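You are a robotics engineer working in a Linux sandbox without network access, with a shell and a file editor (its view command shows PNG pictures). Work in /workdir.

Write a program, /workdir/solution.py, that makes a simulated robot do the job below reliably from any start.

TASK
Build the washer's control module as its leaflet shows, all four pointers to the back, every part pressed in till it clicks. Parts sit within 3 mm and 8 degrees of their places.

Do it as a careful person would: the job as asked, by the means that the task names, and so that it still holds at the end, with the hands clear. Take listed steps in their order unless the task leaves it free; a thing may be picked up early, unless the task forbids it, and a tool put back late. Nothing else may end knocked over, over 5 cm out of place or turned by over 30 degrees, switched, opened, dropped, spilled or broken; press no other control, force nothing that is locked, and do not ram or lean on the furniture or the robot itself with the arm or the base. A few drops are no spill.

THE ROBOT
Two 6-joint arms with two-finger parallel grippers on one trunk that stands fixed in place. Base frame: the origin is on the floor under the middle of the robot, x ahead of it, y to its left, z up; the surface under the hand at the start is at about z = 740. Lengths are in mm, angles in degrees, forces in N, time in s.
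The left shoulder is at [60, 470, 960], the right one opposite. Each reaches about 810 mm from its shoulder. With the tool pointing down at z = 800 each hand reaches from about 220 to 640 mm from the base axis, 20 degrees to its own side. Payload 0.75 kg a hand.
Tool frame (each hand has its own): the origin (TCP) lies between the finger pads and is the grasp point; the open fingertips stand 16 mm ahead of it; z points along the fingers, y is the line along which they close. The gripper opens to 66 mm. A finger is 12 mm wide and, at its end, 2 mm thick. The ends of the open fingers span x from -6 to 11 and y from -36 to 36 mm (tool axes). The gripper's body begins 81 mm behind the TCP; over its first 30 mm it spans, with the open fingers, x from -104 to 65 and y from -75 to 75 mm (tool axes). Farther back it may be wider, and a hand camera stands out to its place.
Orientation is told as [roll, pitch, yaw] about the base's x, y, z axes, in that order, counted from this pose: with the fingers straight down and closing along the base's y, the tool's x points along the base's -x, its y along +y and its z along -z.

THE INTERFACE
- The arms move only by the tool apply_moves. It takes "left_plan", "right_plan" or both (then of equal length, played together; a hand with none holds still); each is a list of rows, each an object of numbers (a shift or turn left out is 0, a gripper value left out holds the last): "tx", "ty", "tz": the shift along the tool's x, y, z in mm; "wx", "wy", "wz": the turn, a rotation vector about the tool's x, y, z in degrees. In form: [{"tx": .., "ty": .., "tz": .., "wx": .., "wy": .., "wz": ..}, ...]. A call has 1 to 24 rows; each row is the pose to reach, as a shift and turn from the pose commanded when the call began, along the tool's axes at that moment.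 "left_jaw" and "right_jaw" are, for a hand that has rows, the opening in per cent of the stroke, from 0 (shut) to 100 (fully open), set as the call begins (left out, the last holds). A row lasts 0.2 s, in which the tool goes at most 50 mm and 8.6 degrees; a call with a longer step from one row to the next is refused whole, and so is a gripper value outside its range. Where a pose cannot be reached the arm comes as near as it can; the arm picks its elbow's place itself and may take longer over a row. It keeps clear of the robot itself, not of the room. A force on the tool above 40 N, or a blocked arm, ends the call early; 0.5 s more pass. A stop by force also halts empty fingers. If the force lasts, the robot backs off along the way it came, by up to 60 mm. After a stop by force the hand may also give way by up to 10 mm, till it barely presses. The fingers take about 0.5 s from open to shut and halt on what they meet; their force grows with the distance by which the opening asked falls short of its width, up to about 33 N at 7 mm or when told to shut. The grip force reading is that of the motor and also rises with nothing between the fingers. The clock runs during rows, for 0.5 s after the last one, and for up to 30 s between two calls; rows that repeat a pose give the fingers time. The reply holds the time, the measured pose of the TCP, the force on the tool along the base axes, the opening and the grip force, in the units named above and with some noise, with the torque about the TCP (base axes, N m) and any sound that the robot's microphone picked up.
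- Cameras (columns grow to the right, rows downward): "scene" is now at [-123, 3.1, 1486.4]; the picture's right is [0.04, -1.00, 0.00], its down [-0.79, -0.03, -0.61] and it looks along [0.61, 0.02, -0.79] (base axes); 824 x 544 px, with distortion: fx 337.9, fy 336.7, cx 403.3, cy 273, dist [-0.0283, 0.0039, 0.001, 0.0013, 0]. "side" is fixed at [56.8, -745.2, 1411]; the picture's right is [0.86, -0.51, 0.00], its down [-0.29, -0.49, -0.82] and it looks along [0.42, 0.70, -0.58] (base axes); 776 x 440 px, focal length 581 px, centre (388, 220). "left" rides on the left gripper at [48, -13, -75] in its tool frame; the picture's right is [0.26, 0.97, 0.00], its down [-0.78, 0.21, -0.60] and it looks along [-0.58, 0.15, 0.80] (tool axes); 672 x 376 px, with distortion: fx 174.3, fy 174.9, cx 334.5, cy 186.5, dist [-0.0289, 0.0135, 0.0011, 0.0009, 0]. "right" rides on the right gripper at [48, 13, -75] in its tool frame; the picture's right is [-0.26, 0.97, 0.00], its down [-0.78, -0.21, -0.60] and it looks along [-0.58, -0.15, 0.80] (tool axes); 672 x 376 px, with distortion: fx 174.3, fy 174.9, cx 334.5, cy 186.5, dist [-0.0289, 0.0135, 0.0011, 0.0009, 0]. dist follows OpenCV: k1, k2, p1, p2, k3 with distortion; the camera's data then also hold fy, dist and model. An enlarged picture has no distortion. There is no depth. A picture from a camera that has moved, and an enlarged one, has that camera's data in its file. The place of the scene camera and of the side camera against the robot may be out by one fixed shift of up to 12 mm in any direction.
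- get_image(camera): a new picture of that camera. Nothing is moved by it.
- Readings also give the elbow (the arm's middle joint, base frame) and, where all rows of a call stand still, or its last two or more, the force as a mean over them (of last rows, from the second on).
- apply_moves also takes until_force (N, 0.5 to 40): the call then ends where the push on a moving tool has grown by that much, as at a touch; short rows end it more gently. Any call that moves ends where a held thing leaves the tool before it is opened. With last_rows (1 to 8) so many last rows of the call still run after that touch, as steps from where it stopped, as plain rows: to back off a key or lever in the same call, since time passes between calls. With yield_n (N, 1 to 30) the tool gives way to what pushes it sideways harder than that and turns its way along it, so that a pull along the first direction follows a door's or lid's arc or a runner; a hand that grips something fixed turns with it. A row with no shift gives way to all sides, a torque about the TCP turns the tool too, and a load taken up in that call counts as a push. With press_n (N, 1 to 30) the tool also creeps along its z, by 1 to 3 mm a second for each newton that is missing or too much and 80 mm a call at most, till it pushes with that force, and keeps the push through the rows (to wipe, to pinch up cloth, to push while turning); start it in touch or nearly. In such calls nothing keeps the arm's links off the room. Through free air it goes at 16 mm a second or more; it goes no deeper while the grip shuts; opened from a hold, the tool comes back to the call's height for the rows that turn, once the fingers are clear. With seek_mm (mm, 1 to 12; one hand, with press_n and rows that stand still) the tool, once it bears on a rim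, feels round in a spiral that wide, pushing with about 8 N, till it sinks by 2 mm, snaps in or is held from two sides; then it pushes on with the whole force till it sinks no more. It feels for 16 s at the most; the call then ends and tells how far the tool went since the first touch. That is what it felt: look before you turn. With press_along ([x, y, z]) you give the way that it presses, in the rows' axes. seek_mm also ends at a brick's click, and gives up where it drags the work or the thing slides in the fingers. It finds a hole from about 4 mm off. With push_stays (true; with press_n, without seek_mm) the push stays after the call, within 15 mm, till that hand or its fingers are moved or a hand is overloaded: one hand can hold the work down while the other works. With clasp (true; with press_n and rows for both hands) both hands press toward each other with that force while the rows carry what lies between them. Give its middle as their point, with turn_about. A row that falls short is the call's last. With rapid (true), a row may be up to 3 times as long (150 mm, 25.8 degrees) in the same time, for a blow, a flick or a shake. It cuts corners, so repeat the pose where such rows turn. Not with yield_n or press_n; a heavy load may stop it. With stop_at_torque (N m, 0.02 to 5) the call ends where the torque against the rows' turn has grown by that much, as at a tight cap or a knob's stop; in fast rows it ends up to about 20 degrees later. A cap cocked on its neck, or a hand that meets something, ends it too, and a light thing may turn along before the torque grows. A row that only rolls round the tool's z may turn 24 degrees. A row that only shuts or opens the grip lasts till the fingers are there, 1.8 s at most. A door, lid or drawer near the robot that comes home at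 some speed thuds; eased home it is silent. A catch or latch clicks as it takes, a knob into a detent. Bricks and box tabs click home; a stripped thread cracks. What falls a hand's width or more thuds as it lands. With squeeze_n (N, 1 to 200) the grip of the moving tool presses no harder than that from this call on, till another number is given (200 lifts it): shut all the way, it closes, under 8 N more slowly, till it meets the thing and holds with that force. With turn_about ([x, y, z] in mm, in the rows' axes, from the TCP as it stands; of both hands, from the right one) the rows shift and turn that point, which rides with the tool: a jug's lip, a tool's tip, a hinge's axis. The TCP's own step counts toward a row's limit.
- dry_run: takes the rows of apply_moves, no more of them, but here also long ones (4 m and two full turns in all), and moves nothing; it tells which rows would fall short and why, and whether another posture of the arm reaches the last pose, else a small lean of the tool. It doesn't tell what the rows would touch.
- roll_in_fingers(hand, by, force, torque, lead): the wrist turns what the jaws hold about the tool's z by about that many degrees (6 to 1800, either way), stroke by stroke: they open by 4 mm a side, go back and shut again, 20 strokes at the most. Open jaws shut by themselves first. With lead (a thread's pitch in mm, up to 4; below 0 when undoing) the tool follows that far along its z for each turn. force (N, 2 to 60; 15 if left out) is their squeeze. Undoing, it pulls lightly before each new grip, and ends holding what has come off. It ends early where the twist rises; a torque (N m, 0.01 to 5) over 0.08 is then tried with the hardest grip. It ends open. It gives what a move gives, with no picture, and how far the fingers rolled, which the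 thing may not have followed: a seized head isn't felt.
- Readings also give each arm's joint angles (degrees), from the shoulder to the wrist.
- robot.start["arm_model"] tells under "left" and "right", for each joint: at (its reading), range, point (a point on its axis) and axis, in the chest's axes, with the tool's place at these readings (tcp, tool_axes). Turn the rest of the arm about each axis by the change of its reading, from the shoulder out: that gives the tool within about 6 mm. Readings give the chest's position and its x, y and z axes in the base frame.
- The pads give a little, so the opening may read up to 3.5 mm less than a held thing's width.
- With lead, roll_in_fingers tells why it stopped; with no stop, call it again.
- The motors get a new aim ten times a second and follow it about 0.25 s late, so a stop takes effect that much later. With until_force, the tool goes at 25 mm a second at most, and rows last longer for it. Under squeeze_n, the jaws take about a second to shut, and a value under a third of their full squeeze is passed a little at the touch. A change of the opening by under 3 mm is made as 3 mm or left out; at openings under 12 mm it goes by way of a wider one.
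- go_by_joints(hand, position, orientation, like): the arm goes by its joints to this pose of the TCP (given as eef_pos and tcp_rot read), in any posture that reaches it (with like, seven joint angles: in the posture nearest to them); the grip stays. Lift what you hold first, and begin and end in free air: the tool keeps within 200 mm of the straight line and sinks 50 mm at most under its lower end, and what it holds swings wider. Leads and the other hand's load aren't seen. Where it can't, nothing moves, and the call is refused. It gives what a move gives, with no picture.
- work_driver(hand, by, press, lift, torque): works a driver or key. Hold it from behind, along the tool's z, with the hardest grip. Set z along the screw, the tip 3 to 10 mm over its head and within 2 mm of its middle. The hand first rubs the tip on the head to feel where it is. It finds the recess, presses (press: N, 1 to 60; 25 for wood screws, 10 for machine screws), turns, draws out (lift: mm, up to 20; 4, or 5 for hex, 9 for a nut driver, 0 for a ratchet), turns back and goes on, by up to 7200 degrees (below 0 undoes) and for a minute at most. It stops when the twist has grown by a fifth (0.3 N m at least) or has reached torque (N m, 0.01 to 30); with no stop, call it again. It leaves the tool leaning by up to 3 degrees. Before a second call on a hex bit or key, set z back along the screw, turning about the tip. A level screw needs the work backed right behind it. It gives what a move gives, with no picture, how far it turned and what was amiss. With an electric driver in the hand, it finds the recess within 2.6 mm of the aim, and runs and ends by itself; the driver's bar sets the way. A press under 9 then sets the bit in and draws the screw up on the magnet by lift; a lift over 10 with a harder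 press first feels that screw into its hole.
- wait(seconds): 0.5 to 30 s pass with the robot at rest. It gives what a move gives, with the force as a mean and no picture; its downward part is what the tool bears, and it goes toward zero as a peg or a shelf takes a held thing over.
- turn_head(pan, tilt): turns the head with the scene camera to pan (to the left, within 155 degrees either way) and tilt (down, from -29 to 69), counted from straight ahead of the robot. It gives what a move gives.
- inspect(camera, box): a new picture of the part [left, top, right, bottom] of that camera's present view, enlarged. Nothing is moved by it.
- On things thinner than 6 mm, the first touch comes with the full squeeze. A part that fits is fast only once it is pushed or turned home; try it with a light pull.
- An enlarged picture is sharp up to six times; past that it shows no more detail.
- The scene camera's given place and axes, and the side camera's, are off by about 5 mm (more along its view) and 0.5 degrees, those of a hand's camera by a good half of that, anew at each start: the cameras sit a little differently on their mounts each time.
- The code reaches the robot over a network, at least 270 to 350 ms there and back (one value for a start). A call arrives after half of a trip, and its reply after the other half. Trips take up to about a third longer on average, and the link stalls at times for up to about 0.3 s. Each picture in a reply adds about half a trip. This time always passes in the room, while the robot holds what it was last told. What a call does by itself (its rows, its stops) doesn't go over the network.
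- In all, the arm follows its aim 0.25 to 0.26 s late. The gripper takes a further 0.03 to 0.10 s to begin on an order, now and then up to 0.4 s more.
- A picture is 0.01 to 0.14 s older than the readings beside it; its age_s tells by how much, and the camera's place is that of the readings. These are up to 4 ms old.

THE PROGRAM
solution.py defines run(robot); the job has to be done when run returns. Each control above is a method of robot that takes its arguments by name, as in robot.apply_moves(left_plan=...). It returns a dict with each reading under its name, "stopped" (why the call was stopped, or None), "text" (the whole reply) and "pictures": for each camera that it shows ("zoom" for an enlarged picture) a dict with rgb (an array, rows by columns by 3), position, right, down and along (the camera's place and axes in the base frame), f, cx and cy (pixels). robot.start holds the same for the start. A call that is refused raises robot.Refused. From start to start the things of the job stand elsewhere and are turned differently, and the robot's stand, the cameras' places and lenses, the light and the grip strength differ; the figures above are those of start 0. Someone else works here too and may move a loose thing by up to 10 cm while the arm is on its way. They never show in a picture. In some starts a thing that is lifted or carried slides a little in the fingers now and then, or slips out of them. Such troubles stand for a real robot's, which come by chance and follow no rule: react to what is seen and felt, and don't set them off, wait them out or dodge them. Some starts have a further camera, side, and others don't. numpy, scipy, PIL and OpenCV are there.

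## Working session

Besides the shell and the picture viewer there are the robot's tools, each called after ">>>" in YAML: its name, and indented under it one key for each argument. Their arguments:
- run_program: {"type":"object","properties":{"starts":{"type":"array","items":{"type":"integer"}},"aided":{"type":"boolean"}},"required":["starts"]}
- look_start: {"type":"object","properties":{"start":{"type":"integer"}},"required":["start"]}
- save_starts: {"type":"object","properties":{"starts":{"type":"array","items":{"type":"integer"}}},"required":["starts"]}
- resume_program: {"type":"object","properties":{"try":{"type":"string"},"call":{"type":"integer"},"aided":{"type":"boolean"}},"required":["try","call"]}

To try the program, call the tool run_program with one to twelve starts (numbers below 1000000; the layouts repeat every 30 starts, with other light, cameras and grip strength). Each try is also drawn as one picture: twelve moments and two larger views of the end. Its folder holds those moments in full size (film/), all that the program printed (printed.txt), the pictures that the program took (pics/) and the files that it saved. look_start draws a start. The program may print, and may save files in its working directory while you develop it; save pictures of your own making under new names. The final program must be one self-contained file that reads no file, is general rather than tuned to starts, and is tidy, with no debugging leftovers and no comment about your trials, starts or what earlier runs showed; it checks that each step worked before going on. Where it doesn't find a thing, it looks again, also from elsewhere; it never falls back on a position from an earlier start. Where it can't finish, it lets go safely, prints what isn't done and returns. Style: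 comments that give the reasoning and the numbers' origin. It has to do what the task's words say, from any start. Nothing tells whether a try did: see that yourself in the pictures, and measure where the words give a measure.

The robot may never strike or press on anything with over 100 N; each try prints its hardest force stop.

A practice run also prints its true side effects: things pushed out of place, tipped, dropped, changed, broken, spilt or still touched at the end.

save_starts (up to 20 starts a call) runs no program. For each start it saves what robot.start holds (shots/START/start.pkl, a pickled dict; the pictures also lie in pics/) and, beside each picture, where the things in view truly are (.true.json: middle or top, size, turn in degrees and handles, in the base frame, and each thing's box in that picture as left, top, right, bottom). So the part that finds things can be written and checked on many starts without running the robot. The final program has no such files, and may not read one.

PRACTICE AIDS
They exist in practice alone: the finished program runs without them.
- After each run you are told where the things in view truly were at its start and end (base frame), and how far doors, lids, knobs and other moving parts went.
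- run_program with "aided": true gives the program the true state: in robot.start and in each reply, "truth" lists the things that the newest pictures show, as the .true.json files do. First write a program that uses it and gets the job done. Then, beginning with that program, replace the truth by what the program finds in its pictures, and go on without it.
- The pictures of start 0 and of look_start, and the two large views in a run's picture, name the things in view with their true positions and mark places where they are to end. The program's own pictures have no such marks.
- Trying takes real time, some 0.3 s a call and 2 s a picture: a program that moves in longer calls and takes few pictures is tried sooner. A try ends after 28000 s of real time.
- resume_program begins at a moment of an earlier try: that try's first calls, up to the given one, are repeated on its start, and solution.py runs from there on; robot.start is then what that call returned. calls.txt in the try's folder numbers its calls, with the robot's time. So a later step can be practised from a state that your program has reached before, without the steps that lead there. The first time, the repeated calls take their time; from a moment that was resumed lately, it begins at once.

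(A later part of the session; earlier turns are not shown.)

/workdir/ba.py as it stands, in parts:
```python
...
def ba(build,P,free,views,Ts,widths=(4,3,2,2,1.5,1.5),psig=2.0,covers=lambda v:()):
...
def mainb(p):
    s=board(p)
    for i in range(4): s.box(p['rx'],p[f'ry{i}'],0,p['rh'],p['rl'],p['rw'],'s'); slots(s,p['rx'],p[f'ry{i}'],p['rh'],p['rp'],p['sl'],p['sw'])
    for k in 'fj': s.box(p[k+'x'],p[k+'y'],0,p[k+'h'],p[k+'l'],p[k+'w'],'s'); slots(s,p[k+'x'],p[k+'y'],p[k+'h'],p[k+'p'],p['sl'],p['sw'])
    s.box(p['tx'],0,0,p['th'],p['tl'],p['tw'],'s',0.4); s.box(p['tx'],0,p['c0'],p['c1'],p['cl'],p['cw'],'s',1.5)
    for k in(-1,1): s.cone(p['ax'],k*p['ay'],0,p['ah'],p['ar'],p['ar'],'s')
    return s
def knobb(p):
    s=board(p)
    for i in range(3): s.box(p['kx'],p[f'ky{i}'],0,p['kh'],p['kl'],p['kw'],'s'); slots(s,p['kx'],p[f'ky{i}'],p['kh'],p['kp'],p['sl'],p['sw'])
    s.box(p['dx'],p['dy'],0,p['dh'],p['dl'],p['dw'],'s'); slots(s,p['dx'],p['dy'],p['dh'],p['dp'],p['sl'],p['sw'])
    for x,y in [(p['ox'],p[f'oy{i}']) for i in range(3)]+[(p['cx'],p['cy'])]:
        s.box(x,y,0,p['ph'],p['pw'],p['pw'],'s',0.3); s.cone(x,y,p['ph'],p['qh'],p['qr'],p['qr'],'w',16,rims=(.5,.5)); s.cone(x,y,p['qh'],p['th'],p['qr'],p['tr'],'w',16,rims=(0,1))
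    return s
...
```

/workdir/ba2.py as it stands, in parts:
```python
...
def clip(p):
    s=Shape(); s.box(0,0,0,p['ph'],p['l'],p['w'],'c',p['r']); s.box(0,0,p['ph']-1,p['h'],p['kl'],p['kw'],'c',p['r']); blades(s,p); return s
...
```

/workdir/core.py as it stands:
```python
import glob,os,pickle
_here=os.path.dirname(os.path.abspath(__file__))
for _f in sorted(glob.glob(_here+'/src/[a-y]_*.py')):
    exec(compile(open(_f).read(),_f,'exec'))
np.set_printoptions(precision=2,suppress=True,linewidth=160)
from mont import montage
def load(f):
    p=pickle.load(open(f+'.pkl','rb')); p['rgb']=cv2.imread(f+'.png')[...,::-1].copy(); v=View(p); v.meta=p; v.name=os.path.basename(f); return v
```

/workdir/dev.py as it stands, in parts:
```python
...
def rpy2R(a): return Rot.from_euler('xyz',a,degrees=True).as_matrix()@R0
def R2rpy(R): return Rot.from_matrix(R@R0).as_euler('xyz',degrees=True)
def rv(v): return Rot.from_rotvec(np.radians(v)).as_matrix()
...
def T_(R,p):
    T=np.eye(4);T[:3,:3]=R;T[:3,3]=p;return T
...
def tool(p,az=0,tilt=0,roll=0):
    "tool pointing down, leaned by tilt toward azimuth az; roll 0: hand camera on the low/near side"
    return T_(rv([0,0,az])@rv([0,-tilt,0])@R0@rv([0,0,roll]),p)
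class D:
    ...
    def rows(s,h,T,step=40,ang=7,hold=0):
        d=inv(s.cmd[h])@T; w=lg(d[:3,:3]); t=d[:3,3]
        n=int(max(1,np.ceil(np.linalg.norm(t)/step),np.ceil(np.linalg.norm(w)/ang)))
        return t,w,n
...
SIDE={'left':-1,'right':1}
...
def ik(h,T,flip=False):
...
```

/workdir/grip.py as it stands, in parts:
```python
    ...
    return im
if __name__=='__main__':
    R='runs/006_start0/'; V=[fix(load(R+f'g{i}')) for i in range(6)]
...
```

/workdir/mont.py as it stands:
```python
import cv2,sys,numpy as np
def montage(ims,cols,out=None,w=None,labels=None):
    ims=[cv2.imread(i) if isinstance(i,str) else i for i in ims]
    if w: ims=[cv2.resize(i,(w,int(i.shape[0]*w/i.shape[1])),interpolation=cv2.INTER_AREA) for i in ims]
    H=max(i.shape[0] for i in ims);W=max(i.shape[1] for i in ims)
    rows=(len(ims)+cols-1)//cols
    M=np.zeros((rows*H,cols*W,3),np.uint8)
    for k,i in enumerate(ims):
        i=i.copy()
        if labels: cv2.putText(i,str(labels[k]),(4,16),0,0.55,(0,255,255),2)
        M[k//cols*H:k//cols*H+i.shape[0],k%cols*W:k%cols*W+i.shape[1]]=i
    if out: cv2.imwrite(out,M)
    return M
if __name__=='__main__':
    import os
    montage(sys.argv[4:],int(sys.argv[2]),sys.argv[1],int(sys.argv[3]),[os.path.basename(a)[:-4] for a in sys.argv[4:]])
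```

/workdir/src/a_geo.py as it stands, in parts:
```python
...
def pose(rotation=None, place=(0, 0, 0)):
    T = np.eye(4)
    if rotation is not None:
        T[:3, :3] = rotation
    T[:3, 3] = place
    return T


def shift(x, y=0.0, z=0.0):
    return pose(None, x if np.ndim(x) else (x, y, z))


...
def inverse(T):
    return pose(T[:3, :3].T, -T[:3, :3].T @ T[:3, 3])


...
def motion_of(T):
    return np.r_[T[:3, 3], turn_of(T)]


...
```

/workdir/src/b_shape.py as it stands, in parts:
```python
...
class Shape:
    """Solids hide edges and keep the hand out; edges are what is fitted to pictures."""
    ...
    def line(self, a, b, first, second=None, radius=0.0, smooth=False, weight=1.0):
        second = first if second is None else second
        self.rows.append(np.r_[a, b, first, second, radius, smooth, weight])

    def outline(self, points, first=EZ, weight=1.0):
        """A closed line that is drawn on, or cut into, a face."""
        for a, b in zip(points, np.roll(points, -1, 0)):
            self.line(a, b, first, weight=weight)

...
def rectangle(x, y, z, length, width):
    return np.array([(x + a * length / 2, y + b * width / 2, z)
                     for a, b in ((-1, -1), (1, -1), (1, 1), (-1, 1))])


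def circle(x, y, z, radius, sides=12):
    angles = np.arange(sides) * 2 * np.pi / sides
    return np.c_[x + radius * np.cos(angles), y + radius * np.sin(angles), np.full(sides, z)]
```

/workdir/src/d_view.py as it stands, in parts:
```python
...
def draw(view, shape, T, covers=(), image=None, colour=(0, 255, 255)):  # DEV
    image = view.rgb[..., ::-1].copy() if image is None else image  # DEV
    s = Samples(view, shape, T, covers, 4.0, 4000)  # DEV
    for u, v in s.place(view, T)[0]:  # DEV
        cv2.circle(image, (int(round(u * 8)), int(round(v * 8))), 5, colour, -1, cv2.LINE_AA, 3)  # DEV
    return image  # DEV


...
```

View /workdir/tmp/m.png

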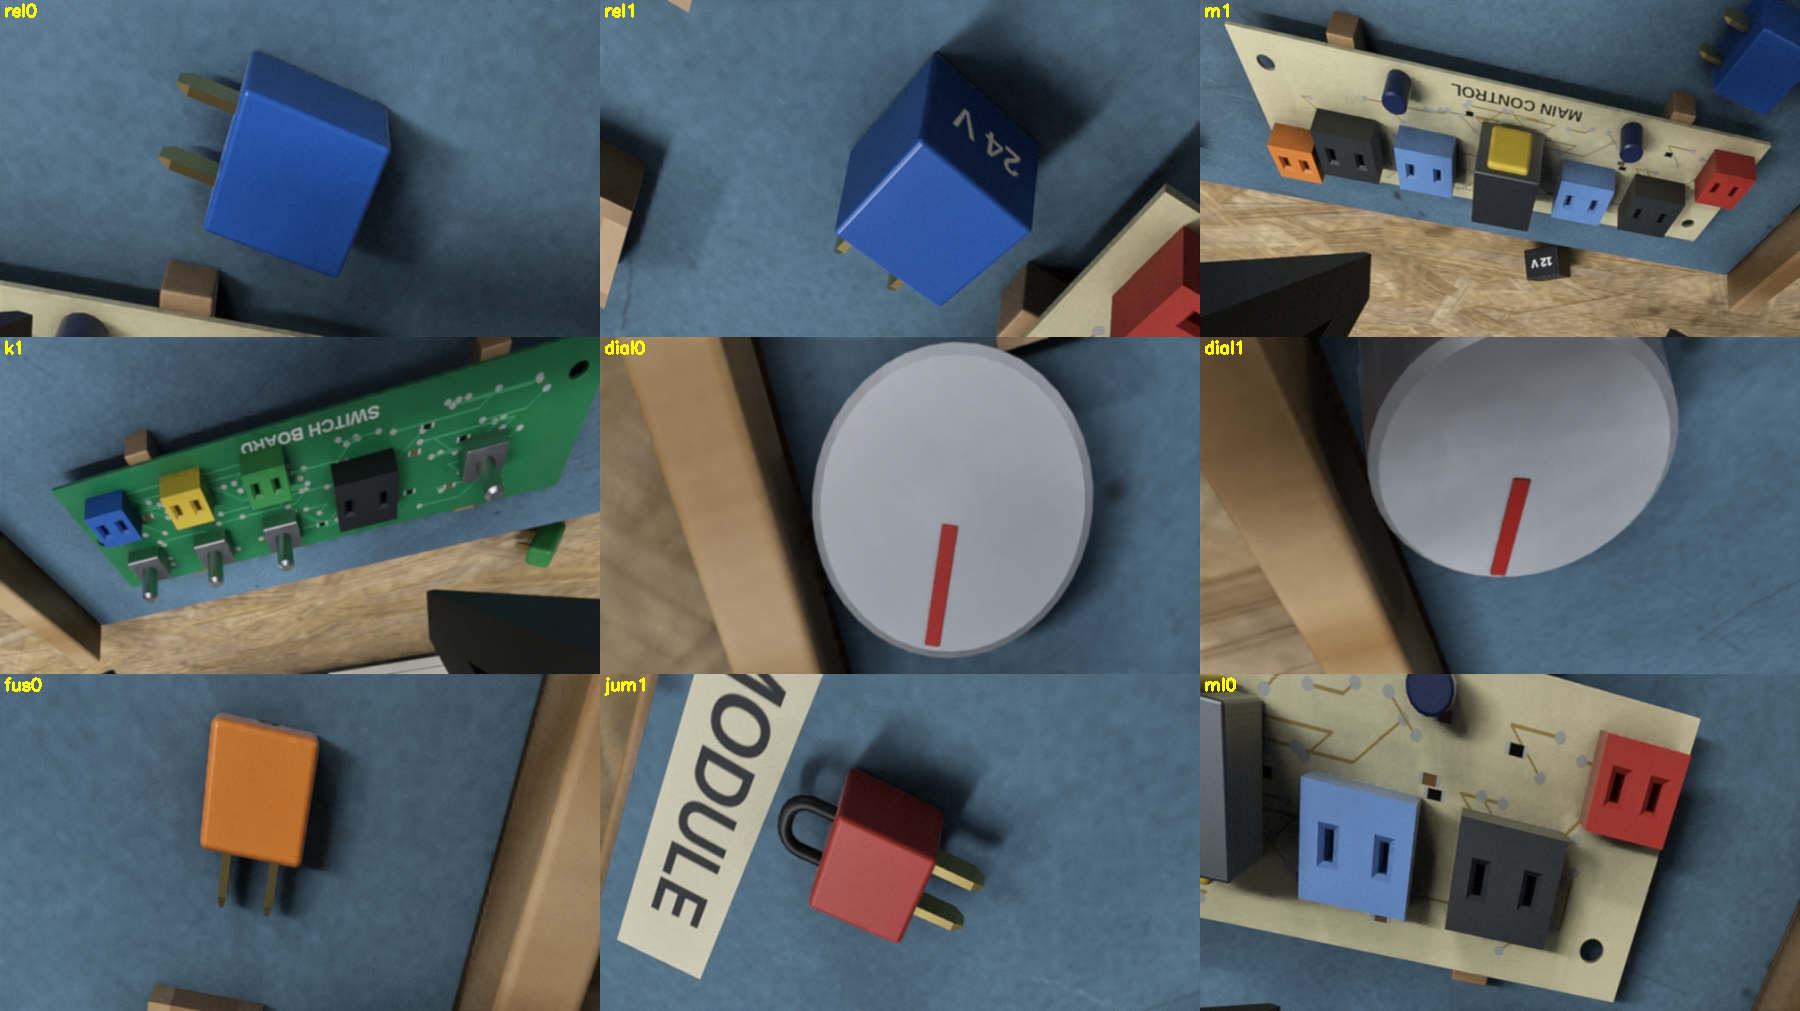

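```bash
cd /workdir; python cal.py 2>&1 | grep -A1 -E "sag|off\+"; cat > nest2.py <<'EOF'
from ba import *
R='runs/005_start0/'
Pm=pickle.load(open('tmp/ba_m.pkl','rb'))[0]; Pk=pickle.load(open('tmp/ba_k.pkl','rb'))[0]
vs=[load(R+n) for n in 's_m s_k s_n1 s_n2 s_n3 s_h'.split()]
T=pickle.load(open('tmp/sceneT.pkl','rb'))
NE=[(-58.5,y) for y in(315,260,205,150)]+[(-114,y) for y in(315,260,205,150,-150,-205,-260,-315)]
def build(p):
    s=Shape().add(mainb(Pm),shift(36,230,11.8)).add(knobb(Pk),shift(36,-230,11.8))
    for i,(x,y) in enumerate(NE):
        x=p['xa'] if i<4 else p['xb']; y=y+p['dy']*np.sign(y)
        s.box(x,y,0,p[f'h{i}'],p[f'l{i}'],p[f'w{i}'],'n'); s.outline(rectangle(x,y,p[f'h{i}'],p[f'l{i}']-2*p['t'],p[f'w{i}']-2*p['t']))
    for y in(285,175,-175,-285): s.box(36,y,0,10,p['sl'],p['sw'],'n')
    s.outline(rectangle(p['mx'],0,0,p['ml'],p['mw']))
    for k in(-1,1): s.box(p['mx'],k*p['ry'],-5,p['rh'],p['rl'],p['rw'],'n',1)
    return s
P=dict(xa=-58.5,xb=-114,dy=0,t=4,sl=64,sw=8,mx=-60,ml=316,mw=712,ry=362,rh=22,rl=320,rw=14)
for i in range(12): P.update({f'h{i}':9,f'l{i}':15,f'w{i}':[22,24,22,22,19,24,19,19,19,19,19,19][i]})
P,Ts=ba(build,P,list(P),vs,[T]*len(vs),(8,6,5,4,3,3,2,2,1.5),3)
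for t in Ts: print(motion_of(inverse(T)@t))
montage([draw(v,build(P),t) for v,t in zip(vs[:4],Ts)],2,'tmp/m.png',824)
EOF
python nest2.py
```

```text
left off+mount rms [0.43 0.48 0.6  0.12 0.17 0.1 ]
    [ 1.17  1.09 -1.14 -3.22  0.73 -0.3 ] [ 0. -0. -0. -0. -0.  0.] [-0.57  2.79 -3.23 -0.28  0.14  0.01] [-0.  0. -0. -0. -0.  0.] [-0.92  0.15  2.93  0.07]
left +sag rms [0.39 0.53 0.45 0.09 0.13 0.06]
    [ 1.18  1.55 -1.37 -3.23  0.82 -0.23] [-0.   -0.05  0.03 -0.5  -0.67  0.12] [-0.05  2.92 -3.3  -0.27  0.32  0.  ] [-0.  0. -0.  0.  0.  0.] [-0.38 -0.23  3.78  0.07]
--
right off+mount rms [0.66 0.91 1.25 0.15 0.15 0.13]
    [ 0.7   1.12 -1.31 -2.81  2.49  1.88] [-0. -0. -0. -0.  0.  0.] [-4.51 -0.02  1.72  0.12  0.11  0.03] [ 0.  0. -0. -0. -0.  0.] [-0.43  1.63  4.06  0.01]
right +sag rms [0.54 0.9  0.72 0.16 0.17 0.12]
    [ 0.71  1.62 -1.17 -2.79  2.41  1.91] [-0.   -0.06 -0.07 -0.38  0.8  -0.12] [-4.05 -0.29  2.06  0.16  0.2   0.03] [-0.  0. -0.  0. -0. -0.] [-0.59  1.47  4.61 -0.02]
xa=-58.84(0.12) xb=-113.98(0.14) dy=0.11(0.05) t=4.11(0.05) sl=60.10(0.20) sw=7.69(0.13) mx=-58.94(0.08) ml=316.35(0.27) mw=711.44(0.13) ry=364.11(0.07) rh=19.75(0.11) rl=319.07(0.40) rw=12.82(0.05) h0=9.73(0.17) l0=14.75(0.20) w0=21.12(0.19) h1=9.67(0.17) l1=14.76(0.19) w1=23.11(0.19) h2=9.61(0.17) l2=14.77(0.18) w2=21.13(0.16) h3=9.57(0.15) l3=14.68(0.15) w3=21.06(0.14) h4=8.81(0.20) l4=13.68(0.24) w4=18.13(0.23) h5=9.78(0.19) l5=14.67(0.22) w5=21.10(0.21) h6=9.69(0.21) l6=13.75(0.24) w6=18.14(0.24) h7=9.77(0.17) l7=13.83(0.16) w7=18.10(0.15) h8=8.75(0.16) l8=13.67(0.15) w8=18.20(0.15) h9=8.72(0.20) l9=13.67(0.24) w9=18.18(0.24) h10=8.70(0.19) l10=14.22(0.24) w10=18.23(0.24) h11=8.60(0.19) l11=14.23(0.23) w11=18.20(0.24)
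share [0.94 0.91 0.95 0.92 0.96 0.93]
[ 0.72  0.25 -0.65 -0.11 -0.09 -0.08]
[-0.09  0.37  0.02 -0.22  0.06 -0.17]
[ 0.25  0.11 -0.31 -0.12 -0.21 -0.09]
[ 0.01  0.24 -0.33 -0.26 -0.08 -0.16]
[ 0.38  0.21 -0.51 -0.06 -0.16 -0.09]
[-0.33  0.01  0.17 -0.07 -0.07 -0.1 ]
```

View /workdir/tmp/m.png

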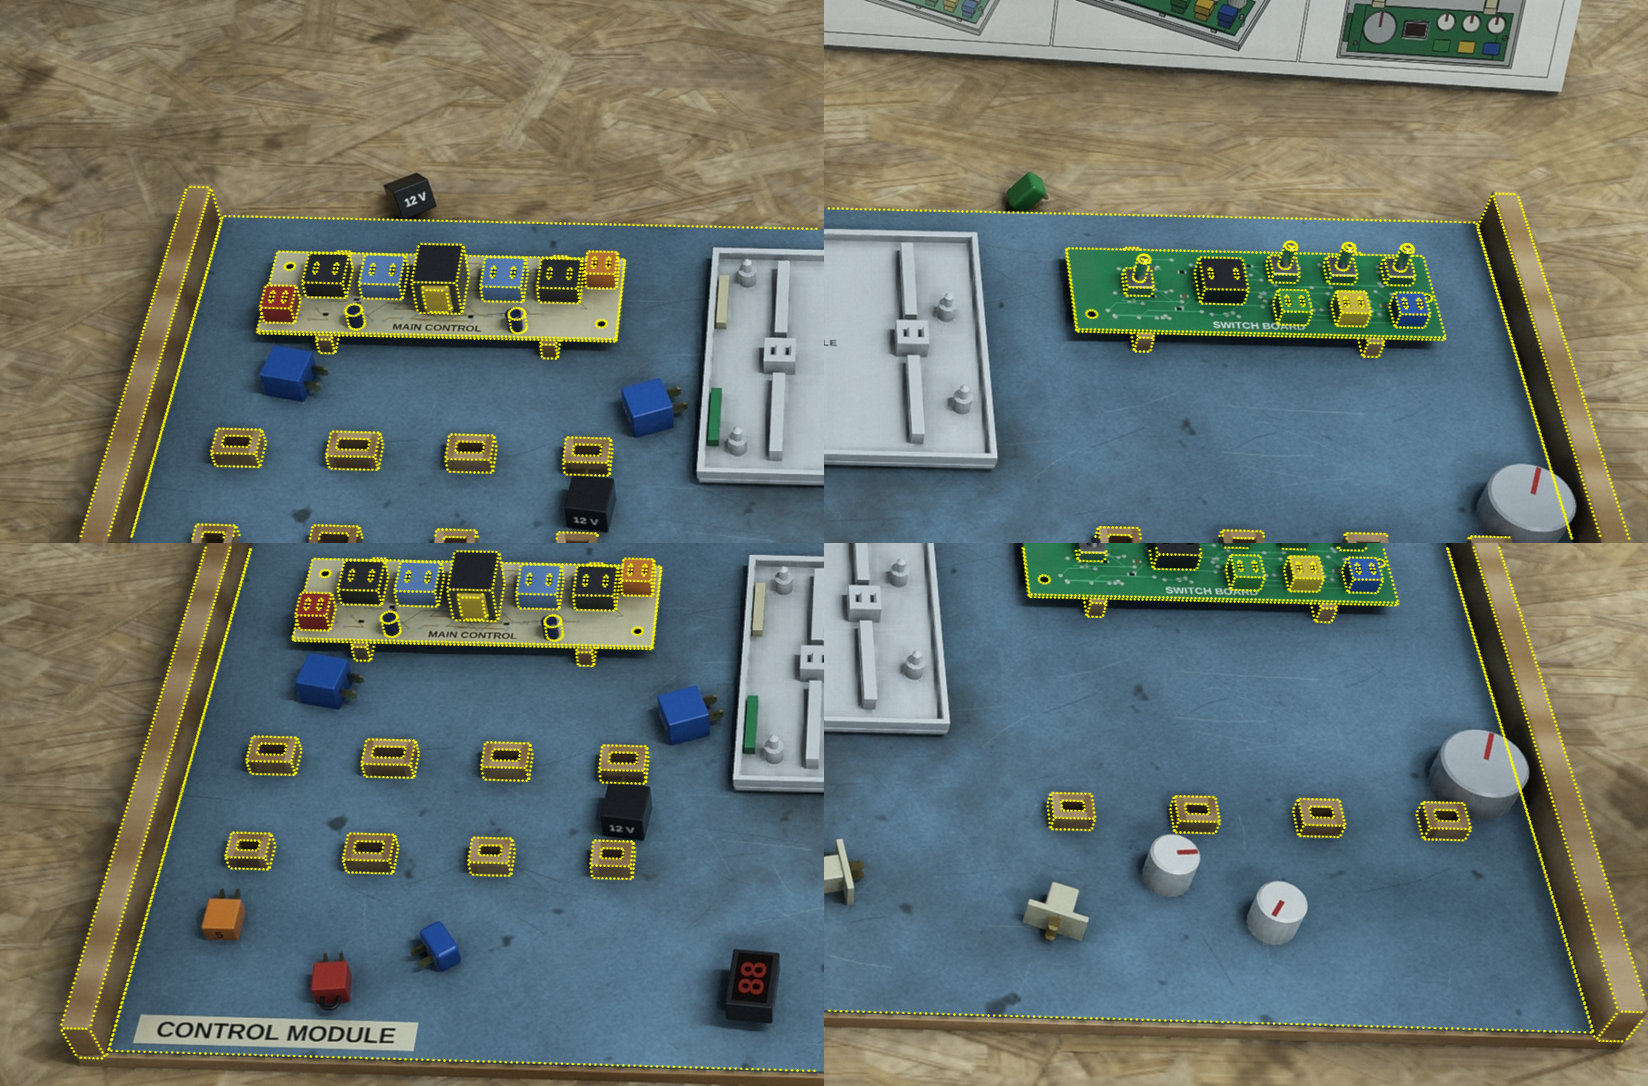

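```bash
cd /workdir
python - <<'EOF'
import pickle,numpy as np
for s in range(0,20,2):
    d=pickle.load(open(f'shots/{s}/start.pkl','rb'))
    m=d['arm_model']['left']
    print(s,d['chest position'],np.round(d['chest axes'][0],4),d['head pan, tilt'])
print(d.keys()); print(d['arm_model']['left']); print({k:v for k,v in d['pictures']['left'].items() if k!='rgb'})
EOF
cat > exp.py <<'EOF'
def run(robot):
    d=D(robot); L=[]; rng=np.random.default_rng(1)
    def absolute(h,T):
        d.last=robot.go_by_joints(hand=h,position=T[:3,3].tolist(),orientation=R2rpy(T[:3,:3]).tolist(),like=ik(h,T).tolist()); d.cmd[h]=T
    def go(Ts,hold,tag):
        n=max(d.rows(h,Ts[h])[2] for h in SIDE); plan={}
        for h in SIDE:
            t,w,_=d.rows(h,Ts[h]); rows=[dict(zip(('tx','ty','tz','wx','wy','wz'),map(float,np.r_[t,w]*(i+1)/n))) for i in range(n)]
            plan[h+'_plan']=rows+rows[-1:]*hold; d.cmd[h]=Ts[h]
        d.last=robot.apply_moves(**plan)
        L.append((tag,dict(d.cmd),{k:v for k,v in d.last.items() if k not in('pictures',)}))
    for k,(p,az,tilt,roll) in enumerate([([480,150,860],0,42,180),([400,200,860],0,0,0),([330,330,860],120,45,0),([560,250,860],-20,20,90)]):
        base={'left':tool(p,az,tilt,roll),'right':tool([p[0],-p[1],p[2]],-az,tilt,-roll)}
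        for h in SIDE: absolute(h,base[h])
        for i in range(3): go(base,2,'hold')
        cur=np.zeros(6)
        for i in range(22):
            size=[25,25,8,3,1][i%5]; cur=cur*(0.3 if size>20 else 1)+rng.normal(size=6)*size*np.array([.6,.6,.6,.12,.12,.12])
            go({h:T_(rv(cur[3:])@base[h][:3,:3],base[h][:3,3]+cur[:3]) for h in SIDE},2,size)
    pickle.dump(L,open('log.pkl','wb'))
    print(d.last['text'])
EOF
cat dev.py exp.py > solution.py
```

```text
0 [-0.0, 0.0, 960.1] [1.e+00 4.e-04 0.e+00] [2.1, 52.5]
2 [0.0, 0.0, 960.0] [1. 0. 0.] [21.6, 46.3]
4 [0.0, 0.0, 960.0] [1. 0. 0.] [-13.7, 54.9]
6 [0.1, 0.1, 960.0] [1.e+00 4.e-04 0.e+00] [18.7, 55.6]
8 [0.1, 0.1, 960.1] [1. 0. 0.] [7.7, 43.8]
10 [-0.0, -0.0, 959.9] [1. 0. 0.] [-7.6, 53.0]
12 [-0.2, -0.3, 959.9] [1. 0. 0.] [6.0, 43.0]
14 [-0.1, 0.1, 959.8] [1. 0. 0.] [-2.4, 42.3]
16 [0.0, 0.1, 960.0] [1. 0. 0.] [-4.9, 50.1]
18 [0.1, 0.0, 959.9] [1. 0. 0.] [-9.1, 54.8]
dict_keys(['stopped', 'text', 'clock', 'left_eef_pos', 'left_tcp_rot', 'left_contact_force', 'left_moment', 'left_opening', 'left_grasp_force', 'left_joint angles', 'left_elbow', 'right_eef_pos', 'right_tcp_rot', 'right_contact_force', 'right_moment', 'right_opening', 'right_grasp_force', 'right_joint angles', 'right_elbow', 'chest position', 'chest axes', 'head pan, tilt', 'pictures', 'arm_model'])
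{'at': [50.74, 10.76, 0.0, 81.21, 0.01, 88.66, 50.6], 'range': [[-175.0, 175.0], [-104.0, 70.0], [0.0, 0.0], [2.0, 178.0], [-175.0, 175.0], [-105.0, 126.0], [-175.0, 175.0]], 'point': [[60.0, 470.0, -48.1], [60.0, 470.0, 0.0], [60.0, 470.0, 0.0], [132.5, 381.3, 283.6], [258.9, 226.6, 276.7], [322.2, 149.2, 273.3], [321.4, 150.1, 168.6]], 'axis': [[0.0, 0.0, -1.0], [0.7743, 0.6328, 0.0], [0.0, 0.0, 0.0], [0.7743, 0.6328, 0.0], [-0.6324, 0.7739, 0.0343], [0.7743, 0.6328, -0.0001], [0.0071, -0.0085, 0.9999]], 'slides': [False, False, False, False, False, False, False], 'tcp': [320.8, 150.9, 73.6], 'tool_axes': [[-1.0, 0.0017, 0.0063], [0.0018, 1.0, 0.0085], [-0.0063, 0.0085, -0.9999]]}
{'position': array([ 274.1,  137.3, 1109.3]), 'right': array([-0.2559,  0.9667,  0.0093]), 'down': array([0.7802, 0.2008, 0.5923]), 'along': array([ 0.5707,  0.1589, -0.8057]), 'f': 174.3, 'cx': 334.5, 'cy': 186.5, 'fy': 174.9, 'dist': array([-0.0289,  0.0135,  0.0011,  0.0009,  0.    ]), 'model': 'radial', 'age_s': 0.104}
```

>>> run_program:
  starts: [0,2,3]

```text
start 0: the program ran to its end; ended at 175 s after 108 calls; force stops 0; side effects: none; picture: runs/008_start0/film.png
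truly, at the start (base frame, mm): nylon clip middle [368.0, -73.0, 758.0], turned 99.0 degrees; nylon clip middle [350.0, -167.0, 758.0], turned -19.0 degrees; main circuit board middle [556.0, 200.0, 773.0], turned -90.0 degrees; knob circuit board middle [556.0, -260.0, 772.0], turned -90.0 degrees; black relay middle [639.0, 232.0, 750.0], turned -58.0 degrees; blue relay middle [504.0, 265.0, 759.0], turned 170.0 degrees; blue relay middle [490.0, 90.0, 759.0], turned -159.0 degrees; black relay middle [435.0, 116.0, 759.0], turned -97.0 degrees; jumper plug middle [340.0, 236.0, 757.0], turned -84.0 degrees; plug-in fuse middle [372.0, 289.0, 756.0], turned -90.0 degrees; cycle dial middle [429.0, -364.0, 760.0], turned -112.0 degrees; option knob middle [375.0, -219.0, 760.0], turned -175.0 degrees; option knob middle [387.0, -32.0, 760.0], turned -58.0 degrees; option knob middle [352.0, -261.0, 760.0], turned 57.0 degrees; display module middle [335.0, 53.0, 761.0], turned -4.0 degrees; green key middle [634.0, -160.0, 748.0], turned -82.0 degrees
truly, at the end (base frame, mm): nylon clip middle [368.0, -73.0, 758.0], turned 99.0 degrees; nylon clip middle [350.0, -167.0, 758.0], turned -19.0 degrees; main circuit board middle [556.0, 200.0, 773.0], turned -90.0 degrees; knob circuit board middle [556.0, -260.0, 772.0], turned -90.0 degrees; black relay middle [639.0, 232.0, 750.0], turned -58.0 degrees; blue relay middle [504.0, 265.0, 759.0], turned 170.0 degrees; blue relay middle [490.0, 90.0, 759.0], turned -159.0 degrees; black relay middle [435.0, 116.0, 759.0], turned -97.0 degrees; jumper plug middle [340.0, 236.0, 757.0], turned -84.0 degrees; plug-in fuse middle [372.0, 289.0, 756.0], turned -90.0 degrees; cycle dial middle [429.0, -364.0, 760.0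], turned -112.0 degrees; option knob middle [335.0, -227.0, 760.0], turned -174.0 degrees; option knob middle [387.0, -32.0, 760.0], turned -58.0 degrees; option knob middle [352.0, -261.0, 760.0], turned 57.0 degrees; display module middle [335.0, 53.0, 761.0], turned -4.0 degrees; green key middle [634.0, -160.0, 748.0], turned -82.0 degrees
clock: 175.3
left_eef_pos: [539.0, 278.4, 873.6]
left_tcp_rot: [17.2, -3.0, -106.0]
left_contact_force: [7.5, -2.5, -0.9]
left_mean force: [7.59, -2.63, -1.06]
left_moment: [0.08, 0.11, -0.03]
left_opening: 66.1
left_grasp_force: 0.0
left_joint angles: [21.3, 27.0, 0.0, 90.0, 1.8, 45.7, -85.3]
left_elbow: [236.2, 401.2, 1200.0]
right_eef_pos: [537.4, -227.4, 872.4]
right_tcp_rot: [-14.7, 2.8, 114.0]
right_contact_force: [6.6, 3.5, -1.1]
right_mean force: [6.83, 3.58, -0.77]
right_moment: [-0.05, 0.12, -0.07]
right_opening: 66.1
right_grasp_force: 0.1
right_joint angles: [28.4, 32.0, 0.0, 81.1, -4.9, 52.5, -83.6]
right_elbow: [244.1, -371.0, 1182.9]
left joints allow a turn about the tool's z of: [90.0, -260.0]
right joints allow a turn about the tool's z of: [260.0, -90.0]
chest position: [-0.0, 0.0, 960.1]
chest axes: [[1.0, 0.0, 0.0], [0.0, 1.0, 0.0], [0.0, 0.0, 1.0]]
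head pan, tilt: [2.1, 52.5]

start 2: the program ran to its end; ended at 176 s after 108 calls; force stops 0; side effects: none; picture: runs/008_start2/film.png
truly, at the start (base frame, mm): nylon clip middle [321.0, -22.0, 758.0], turned 52.0 degrees; nylon clip middle [358.0, -49.0, 758.0], turned 144.0 degrees; main circuit board middle [556.0, 300.0, 773.0], turned -90.0 degrees; knob circuit board middle [556.0, -160.0, 772.0], turned -90.0 degrees; black relay middle [365.0, 266.0, 759.0], turned -163.0 degrees; blue relay middle [325.0, 352.0, 759.0], turned 13.0 degrees; blue relay middle [339.0, 27.0, 759.0], turned -41.0 degrees; black relay middle [373.0, 217.0, 759.0], turned 123.0 degrees; jumper plug middle [410.0, 26.0, 757.0], turned 57.0 degrees; plug-in fuse middle [486.0, 191.0, 756.0], turned -159.0 degrees; cycle dial middle [482.0, -240.0, 760.0], turned 37.0 degrees; option knob middle [324.0, -187.0, 760.0], turned -10.0 degrees; option knob middle [500.0, -86.0, 760.0], turned 51.0 degrees; option knob middle [476.0, -145.0, 760.0], turned -14.0 degrees; display module middle [436.0, 391.0, 761.0], turned -108.0 degrees; green key middle [419.0, 153.0, 757.0], turned 36.0 degrees
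truly, at the end (base frame, mm): nylon clip middle [321.0, -22.0, 758.0], turned 52.0 degrees; nylon clip middle [358.0, -49.0, 758.0], turned 144.0 degrees; main circuit board middle [556.0, 300.0, 773.0], turned -90.0 degrees; knob circuit board middle [556.0, -160.0, 772.0], turned -90.0 degrees; black relay middle [365.0, 266.0, 759.0], turned -163.0 degrees; blue relay middle [325.0, 352.0, 759.0], turned 13.0 degrees; blue relay middle [339.0, 27.0, 759.0], turned -41.0 degrees; black relay middle [373.0, 217.0, 759.0], turned 123.0 degrees; jumper plug middle [410.0, 26.0, 757.0], turned 57.0 degrees; plug-in fuse middle [486.0, 191.0, 756.0], turned -159.0 degrees; cycle dial middle [482.0, -240.0, 760.0], turned 37.0 degrees; option knob middle [324.0, -187.0, 760.0], turned -10.0 degrees; option knob middle [500.0, -86.0, 760.0], turned 51.0 degrees; option knob middle [476.0, -145.0, 760.0], turned -14.0 degrees; display module middle [436.0, 391.0, 761.0], turned -108.0 degrees; green key middle [419.0, 153.0, 757.0], turned 36.0 degrees
clock: 175.7
left_eef_pos: [538.8, 275.8, 873.9]
left_tcp_rot: [17.5, -3.2, -106.1]
left_contact_force: [7.9, -2.3, -1.1]
left_mean force: [7.51, -2.72, -1.12]
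left_moment: [0.02, 0.13, 0.01]
left_opening: 65.9
left_grasp_force: 0.1
left_joint angles: [21.5, 26.9, 0.0, 90.2, 1.9, 45.2, -85.3]
left_elbow: [236.1, 401.0, 1201.0]
right_eef_pos: [537.2, -227.4, 872.3]
right_tcp_rot: [-15.1, 2.8, 114.1]
right_contact_force: [8.2, 4.8, -0.1]
right_mean force: [7.79, 3.89, -0.78]
right_moment: [-0.07, 0.15, -0.01]
right_opening: 65.9
right_grasp_force: 0.1
right_joint angles: [28.4, 31.8, 0.0, 81.5, -4.9, 51.9, -83.6]
right_elbow: [244.1, -371.0, 1183.9]
left joints allow a turn about the tool's z of: [90.0, -260.0]
right joints allow a turn about the tool's z of: [260.0, -90.0]
chest position: [0.0, 0.0, 960.0]
chest axes: [[1.0, 0.0, 0.0], [0.0, 1.0, 0.0], [0.0, 0.0, 1.0]]
head pan, tilt: [21.6, 46.3]

start 3: the program ran to its end; ended at 171 s after 108 calls; force stops 0; side effects: none; picture: runs/008_start3/film.png
truly, at the start (base frame, mm): nylon clip middle [307.0, 176.0, 758.0], turned 177.0 degrees; nylon clip middle [354.0, 36.0, 758.0], turned 36.0 degrees; main circuit board middle [556.0, 400.0, 773.0], turned -90.0 degrees; knob circuit board middle [556.0, -60.0, 772.0], turned -90.0 degrees; black relay middle [312.0, 18.0, 759.0], turned -6.0 degrees; blue relay middle [321.0, 250.0, 759.0], turned -21.0 degrees; blue relay middle [314.0, 375.0, 759.0], turned 68.0 degrees; black relay middle [636.0, 417.0, 750.0], turned -91.0 degrees; jumper plug middle [354.0, 77.0, 757.0], turned -94.0 degrees; plug-in fuse middle [406.0, 429.0, 765.0], turned 100.0 degrees; cycle dial middle [312.0, 105.0, 760.0], turned 84.0 degrees; option knob middle [359.0, 305.0, 760.0], turned 105.0 degrees; option knob middle [308.0, -92.0, 760.0], turned 88.0 degrees; option knob middle [385.0, 131.0, 760.0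], turned -165.0 degrees; display module middle [420.0, 258.0, 761.0], turned 31.0 degrees; green key middle [348.0, -165.0, 757.0], turned -71.0 degrees
truly, at the end (base frame, mm): nylon clip middle [307.0, 176.0, 758.0], turned 177.0 degrees; nylon clip middle [354.0, 36.0, 758.0], turned 36.0 degrees; main circuit board middle [556.0, 400.0, 773.0], turned -90.0 degrees; knob circuit board middle [556.0, -60.0, 772.0], turned -90.0 degrees; black relay middle [312.0, 18.0, 759.0], turned -6.0 degrees; blue relay middle [321.0, 250.0, 759.0], turned -21.0 degrees; blue relay middle [314.0, 375.0, 759.0], turned 68.0 degrees; black relay middle [636.0, 417.0, 750.0], turned -91.0 degrees; jumper plug middle [354.0, 77.0, 757.0], turned -94.0 degrees; plug-in fuse middle [406.0, 429.0, 765.0], turned 100.0 degrees; cycle dial middle [312.0, 105.0, 760.0], turned 84.0 degrees; option knob middle [359.0, 305.0, 760.0], turned 105.0 degrees; option knob middle [308.0, -92.0, 760.0], turned 88.0 degrees; option knob middle [385.0, 131.0, 760.0], turned -165.0 degrees; display module middle [420.0, 258.0, 761.0], turned 31.0 degrees; green key middle [348.0, -165.0, 757.0], turned -71.0 degrees
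clock: 170.5
left_eef_pos: [537.5, 277.3, 873.1]
left_tcp_rot: [17.4, -3.1, -105.9]
left_contact_force: [7.2, -2.2, -1.6]
left_mean force: [6.89, -2.11, -1.34]
left_moment: [0.02, 0.14, 0.03]
left_opening: 65.9
left_grasp_force: 0.1
left_joint angles: [21.5, 26.7, 0.0, 90.6, 1.7, 45.1, -85.0]
left_elbow: [235.0, 401.0, 1201.1]
right_eef_pos: [538.3, -226.5, 872.4]
right_tcp_rot: [-15.1, 2.9, 114.0]
right_contact_force: [8.4, 4.1, -1.6]
right_mean force: [7.81, 3.53, -0.82]
right_moment: [-0.08, 0.12, -0.01]
right_opening: 65.9
right_grasp_force: 0.1
right_joint angles: [28.4, 32.0, 0.0, 81.2, -5.0, 52.1, -83.3]
right_elbow: [244.0, -370.1, 1183.0]
left joints allow a turn about the tool's z of: [90.0, -260.0]
right joints allow a turn about the tool's z of: [260.0, -90.0]
chest position: [0.1, -0.1, 960.1]
chest axes: [[1.0, 0.0, 0.0], [0.0, 1.0, 0.0], [0.0, 0.0, 1.0]]
head pan, tilt: [9.0, 47.1]
```

```bash
cd /workdir; ls -la --time-style=full-iso runs/*/log.pkl
```

```text
-rw-r--r-- 1 agent agent 245326 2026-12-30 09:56:07.521975330 +0000 runs/008_start0/log.pkl
-rw-r--r-- 1 agent agent 245328 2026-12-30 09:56:09.636685324 +0000 runs/008_start2/log.pkl
-rw-r--r-- 1 agent agent 245329 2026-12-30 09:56:03.040715126 +0000 runs/008_start3/log.pkl
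```

```bash
cd /workdir; cat > jid.py <<'EOF'
import pickle,dev
from core import *
I=[0,1,3,4,5,6]
def frames(h,q):
    s=dev.SIDE[h]; out=[]
    Rm=rot([0,0,s*q[0]]); p=np.array([60,-470*s,960.]); out.append((p,s*EZ)); out.append((p,Rm[:,1]))
    Rm=Rm@rot([0,q[1],0]); p=p+Rm@[59.55,0,300]; out.append((p,Rm[:,1]))
    Rm=Rm@rot([0,q[3]-90,0]); p=p+Rm@[300,0,0]; out.append((p,s*Rm[:,0]))
    Rm=Rm@rot([s*q[4],0,0]); out.append((p,Rm[:,1])); Rm=Rm@rot([0,q[5],0]); out.append((p,s*Rm[:,0]))
    return out,Rm@rot([s*q[6],0,0])
def grav(h,q):
    f,Rm=frames(h,q); 
    ms=[(0.79,(f[1][0]+f[2][0])/2+ (f[2][0]-f[1][0])*.2,2),(0.75,(f[2][0]+f[3][0])/2+(f[3][0]-f[2][0])*.1,3),(0.8,f[3][0]+Rm@[110,0,15],6)]
    return np.array([sum(m*np.cross(c-p,[0,0,-9.81e-3])@a for m,c,n in ms if j<n) for j,(p,a) in enumerate(f)])
def data(f,h):
    out=[]
    for tag,cmd,r in pickle.load(open(f,'rb')):
        T=pose(dev.rpy2R(r[h+'_tcp_rot']),r[h+'_eef_pos']); qc=dev.ik(h,cmd[h]); q=dev.ik(h,T); fr,_=frames(h,q)
        F=np.array(r.get(h+'_mean force',r[h+'_contact_force'])); M=np.array(r[h+'_moment'])
        tau=np.array([a@(np.cross((T[:3,3]-p)/1000,F)+M) for p,a in fr])
        out.append((qc[I],q[I],tau,grav(h,q),np.array(r[h+'_joint angles'])[I]))
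    return [np.array(c) for c in zip(*out)]
def scatter(x,y,title,W=330,H=260):
    im=np.full((H,W,3),255,np.uint8); a,b=np.abs(x).max()*1.05,np.abs(y).max()*1.05
    cv2.line(im,(W//2,0),(W//2,H),(200,)*3);cv2.line(im,(0,H//2),(W,H//2),(200,)*3)
    for u,v in zip(x,y): cv2.circle(im,(int(W/2+u/a*W/2),int(H/2-v/b*H/2)),1,(200,0,0),-1)
    cv2.putText(im,f'{title} x{a:.2f} y{b:.2f}',(3,14),0,.45,(0,0,0)); cv2.rectangle(im,(0,0),(W-1,H-1),(0,0,0)); return im
if __name__=='__main__':
  A=[]
  for s in (0,2,3):
    for h in dev.SIDE:
        qc,q,tau,g,qr=data(f'runs/008_start{s}/log.pkl',h); e=qc-q; A.append((e,tau,g,np.diff(q,axis=0,prepend=q[:1]),np.diff(qc,axis=0,prepend=q[:1])))
        t=''
        for j in range(6):
            X=np.c_[tau[:,j],g[:,j]+1e-9,np.ones(len(e))]; c=np.linalg.lstsq(X,e[:,j],rcond=1e-3)[0]; t+=f'| {c[0]:.2f} {c[1]:.2f} {c[2]:.2f} r{np.std(X@c-e[:,j]):.2f} '
        print(s,h,t,np.abs(qr-q).max(0))
  e,tau,g,dq,dc=(np.vstack(c) for c in zip(*A))
  cv2.imwrite('tmp/m.png',np.vstack([np.hstack([scatter(tau[:,j],e[:,j],f'{j} tau-err') for j in range(6)]),np.hstack([scatter(dq[:,j].clip(-3,3),e[:,j],f'{j} dq-err') for j in range(6)]),np.hstack([scatter(dq[:,j].clip(-3,3),tau[:,j],f'{j} dq-tau') for j in range(6)])]))
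EOF
python jid.py
```

```text
0 left | -0.11 0.00 0.00 r0.16 | -0.86 0.15 -2.20 r0.81 | -0.27 -0.06 -0.10 r0.18 | 0.10 -0.67 0.02 r0.24 | 0.06 -0.22 0.03 r0.25 | -0.96 0.56 0.00 r0.29  [0.08 0.15 0.15 0.25 0.18 0.2 ]
0 right | -0.04 -0.00 -0.01 r0.11 | -0.92 0.00 -1.10 r0.75 | -0.23 -0.11 0.05 r0.18 | -0.36 -0.59 0.02 r0.21 | 0.07 -0.22 -0.01 r0.25 | -2.16 -0.38 -0.04 r0.25  [0.07 0.11 0.15 0.33 0.19 0.21]
2 left | -0.10 -0.00 -0.00 r0.16 | -0.81 0.19 -2.56 r0.75 | -0.20 -0.12 0.01 r0.31 | -0.18 -0.63 -0.01 r0.26 | -0.04 -0.29 0.08 r0.29 | -0.21 -0.68 -0.01 r0.34  [0.1  0.13 0.15 0.23 0.19 0.19]
2 right | -0.16 0.00 0.01 r0.16 | -0.66 0.04 -1.37 r0.84 | -0.26 0.01 -0.32 r0.28 | 0.28 -0.66 0.03 r0.26 | 0.13 -0.25 -0.02 r0.31 | 0.03 1.66 0.05 r0.28  [0.09 0.14 0.17 0.32 0.15 0.26]
3 left | -0.16 0.00 0.02 r0.15 | -1.05 0.23 -2.80 r0.73 | -0.27 -0.16 0.17 r0.24 | 0.54 -0.61 -0.04 r0.23 | 0.10 -0.08 0.07 r0.27 | 0.69 1.34 0.07 r0.29  [0.08 0.13 0.16 0.26 0.18 0.22]
3 right | -0.17 0.00 0.00 r0.17 | -0.54 -0.03 -0.90 r0.79 | -0.25 -0.16 0.21 r0.20 | 0.05 -0.59 0.00 r0.25 | 0.10 -0.09 0.02 r0.29 | 1.74 -2.21 0.04 r0.32  [0.1  0.15 0.17 0.26 0.2  0.2 ]
```

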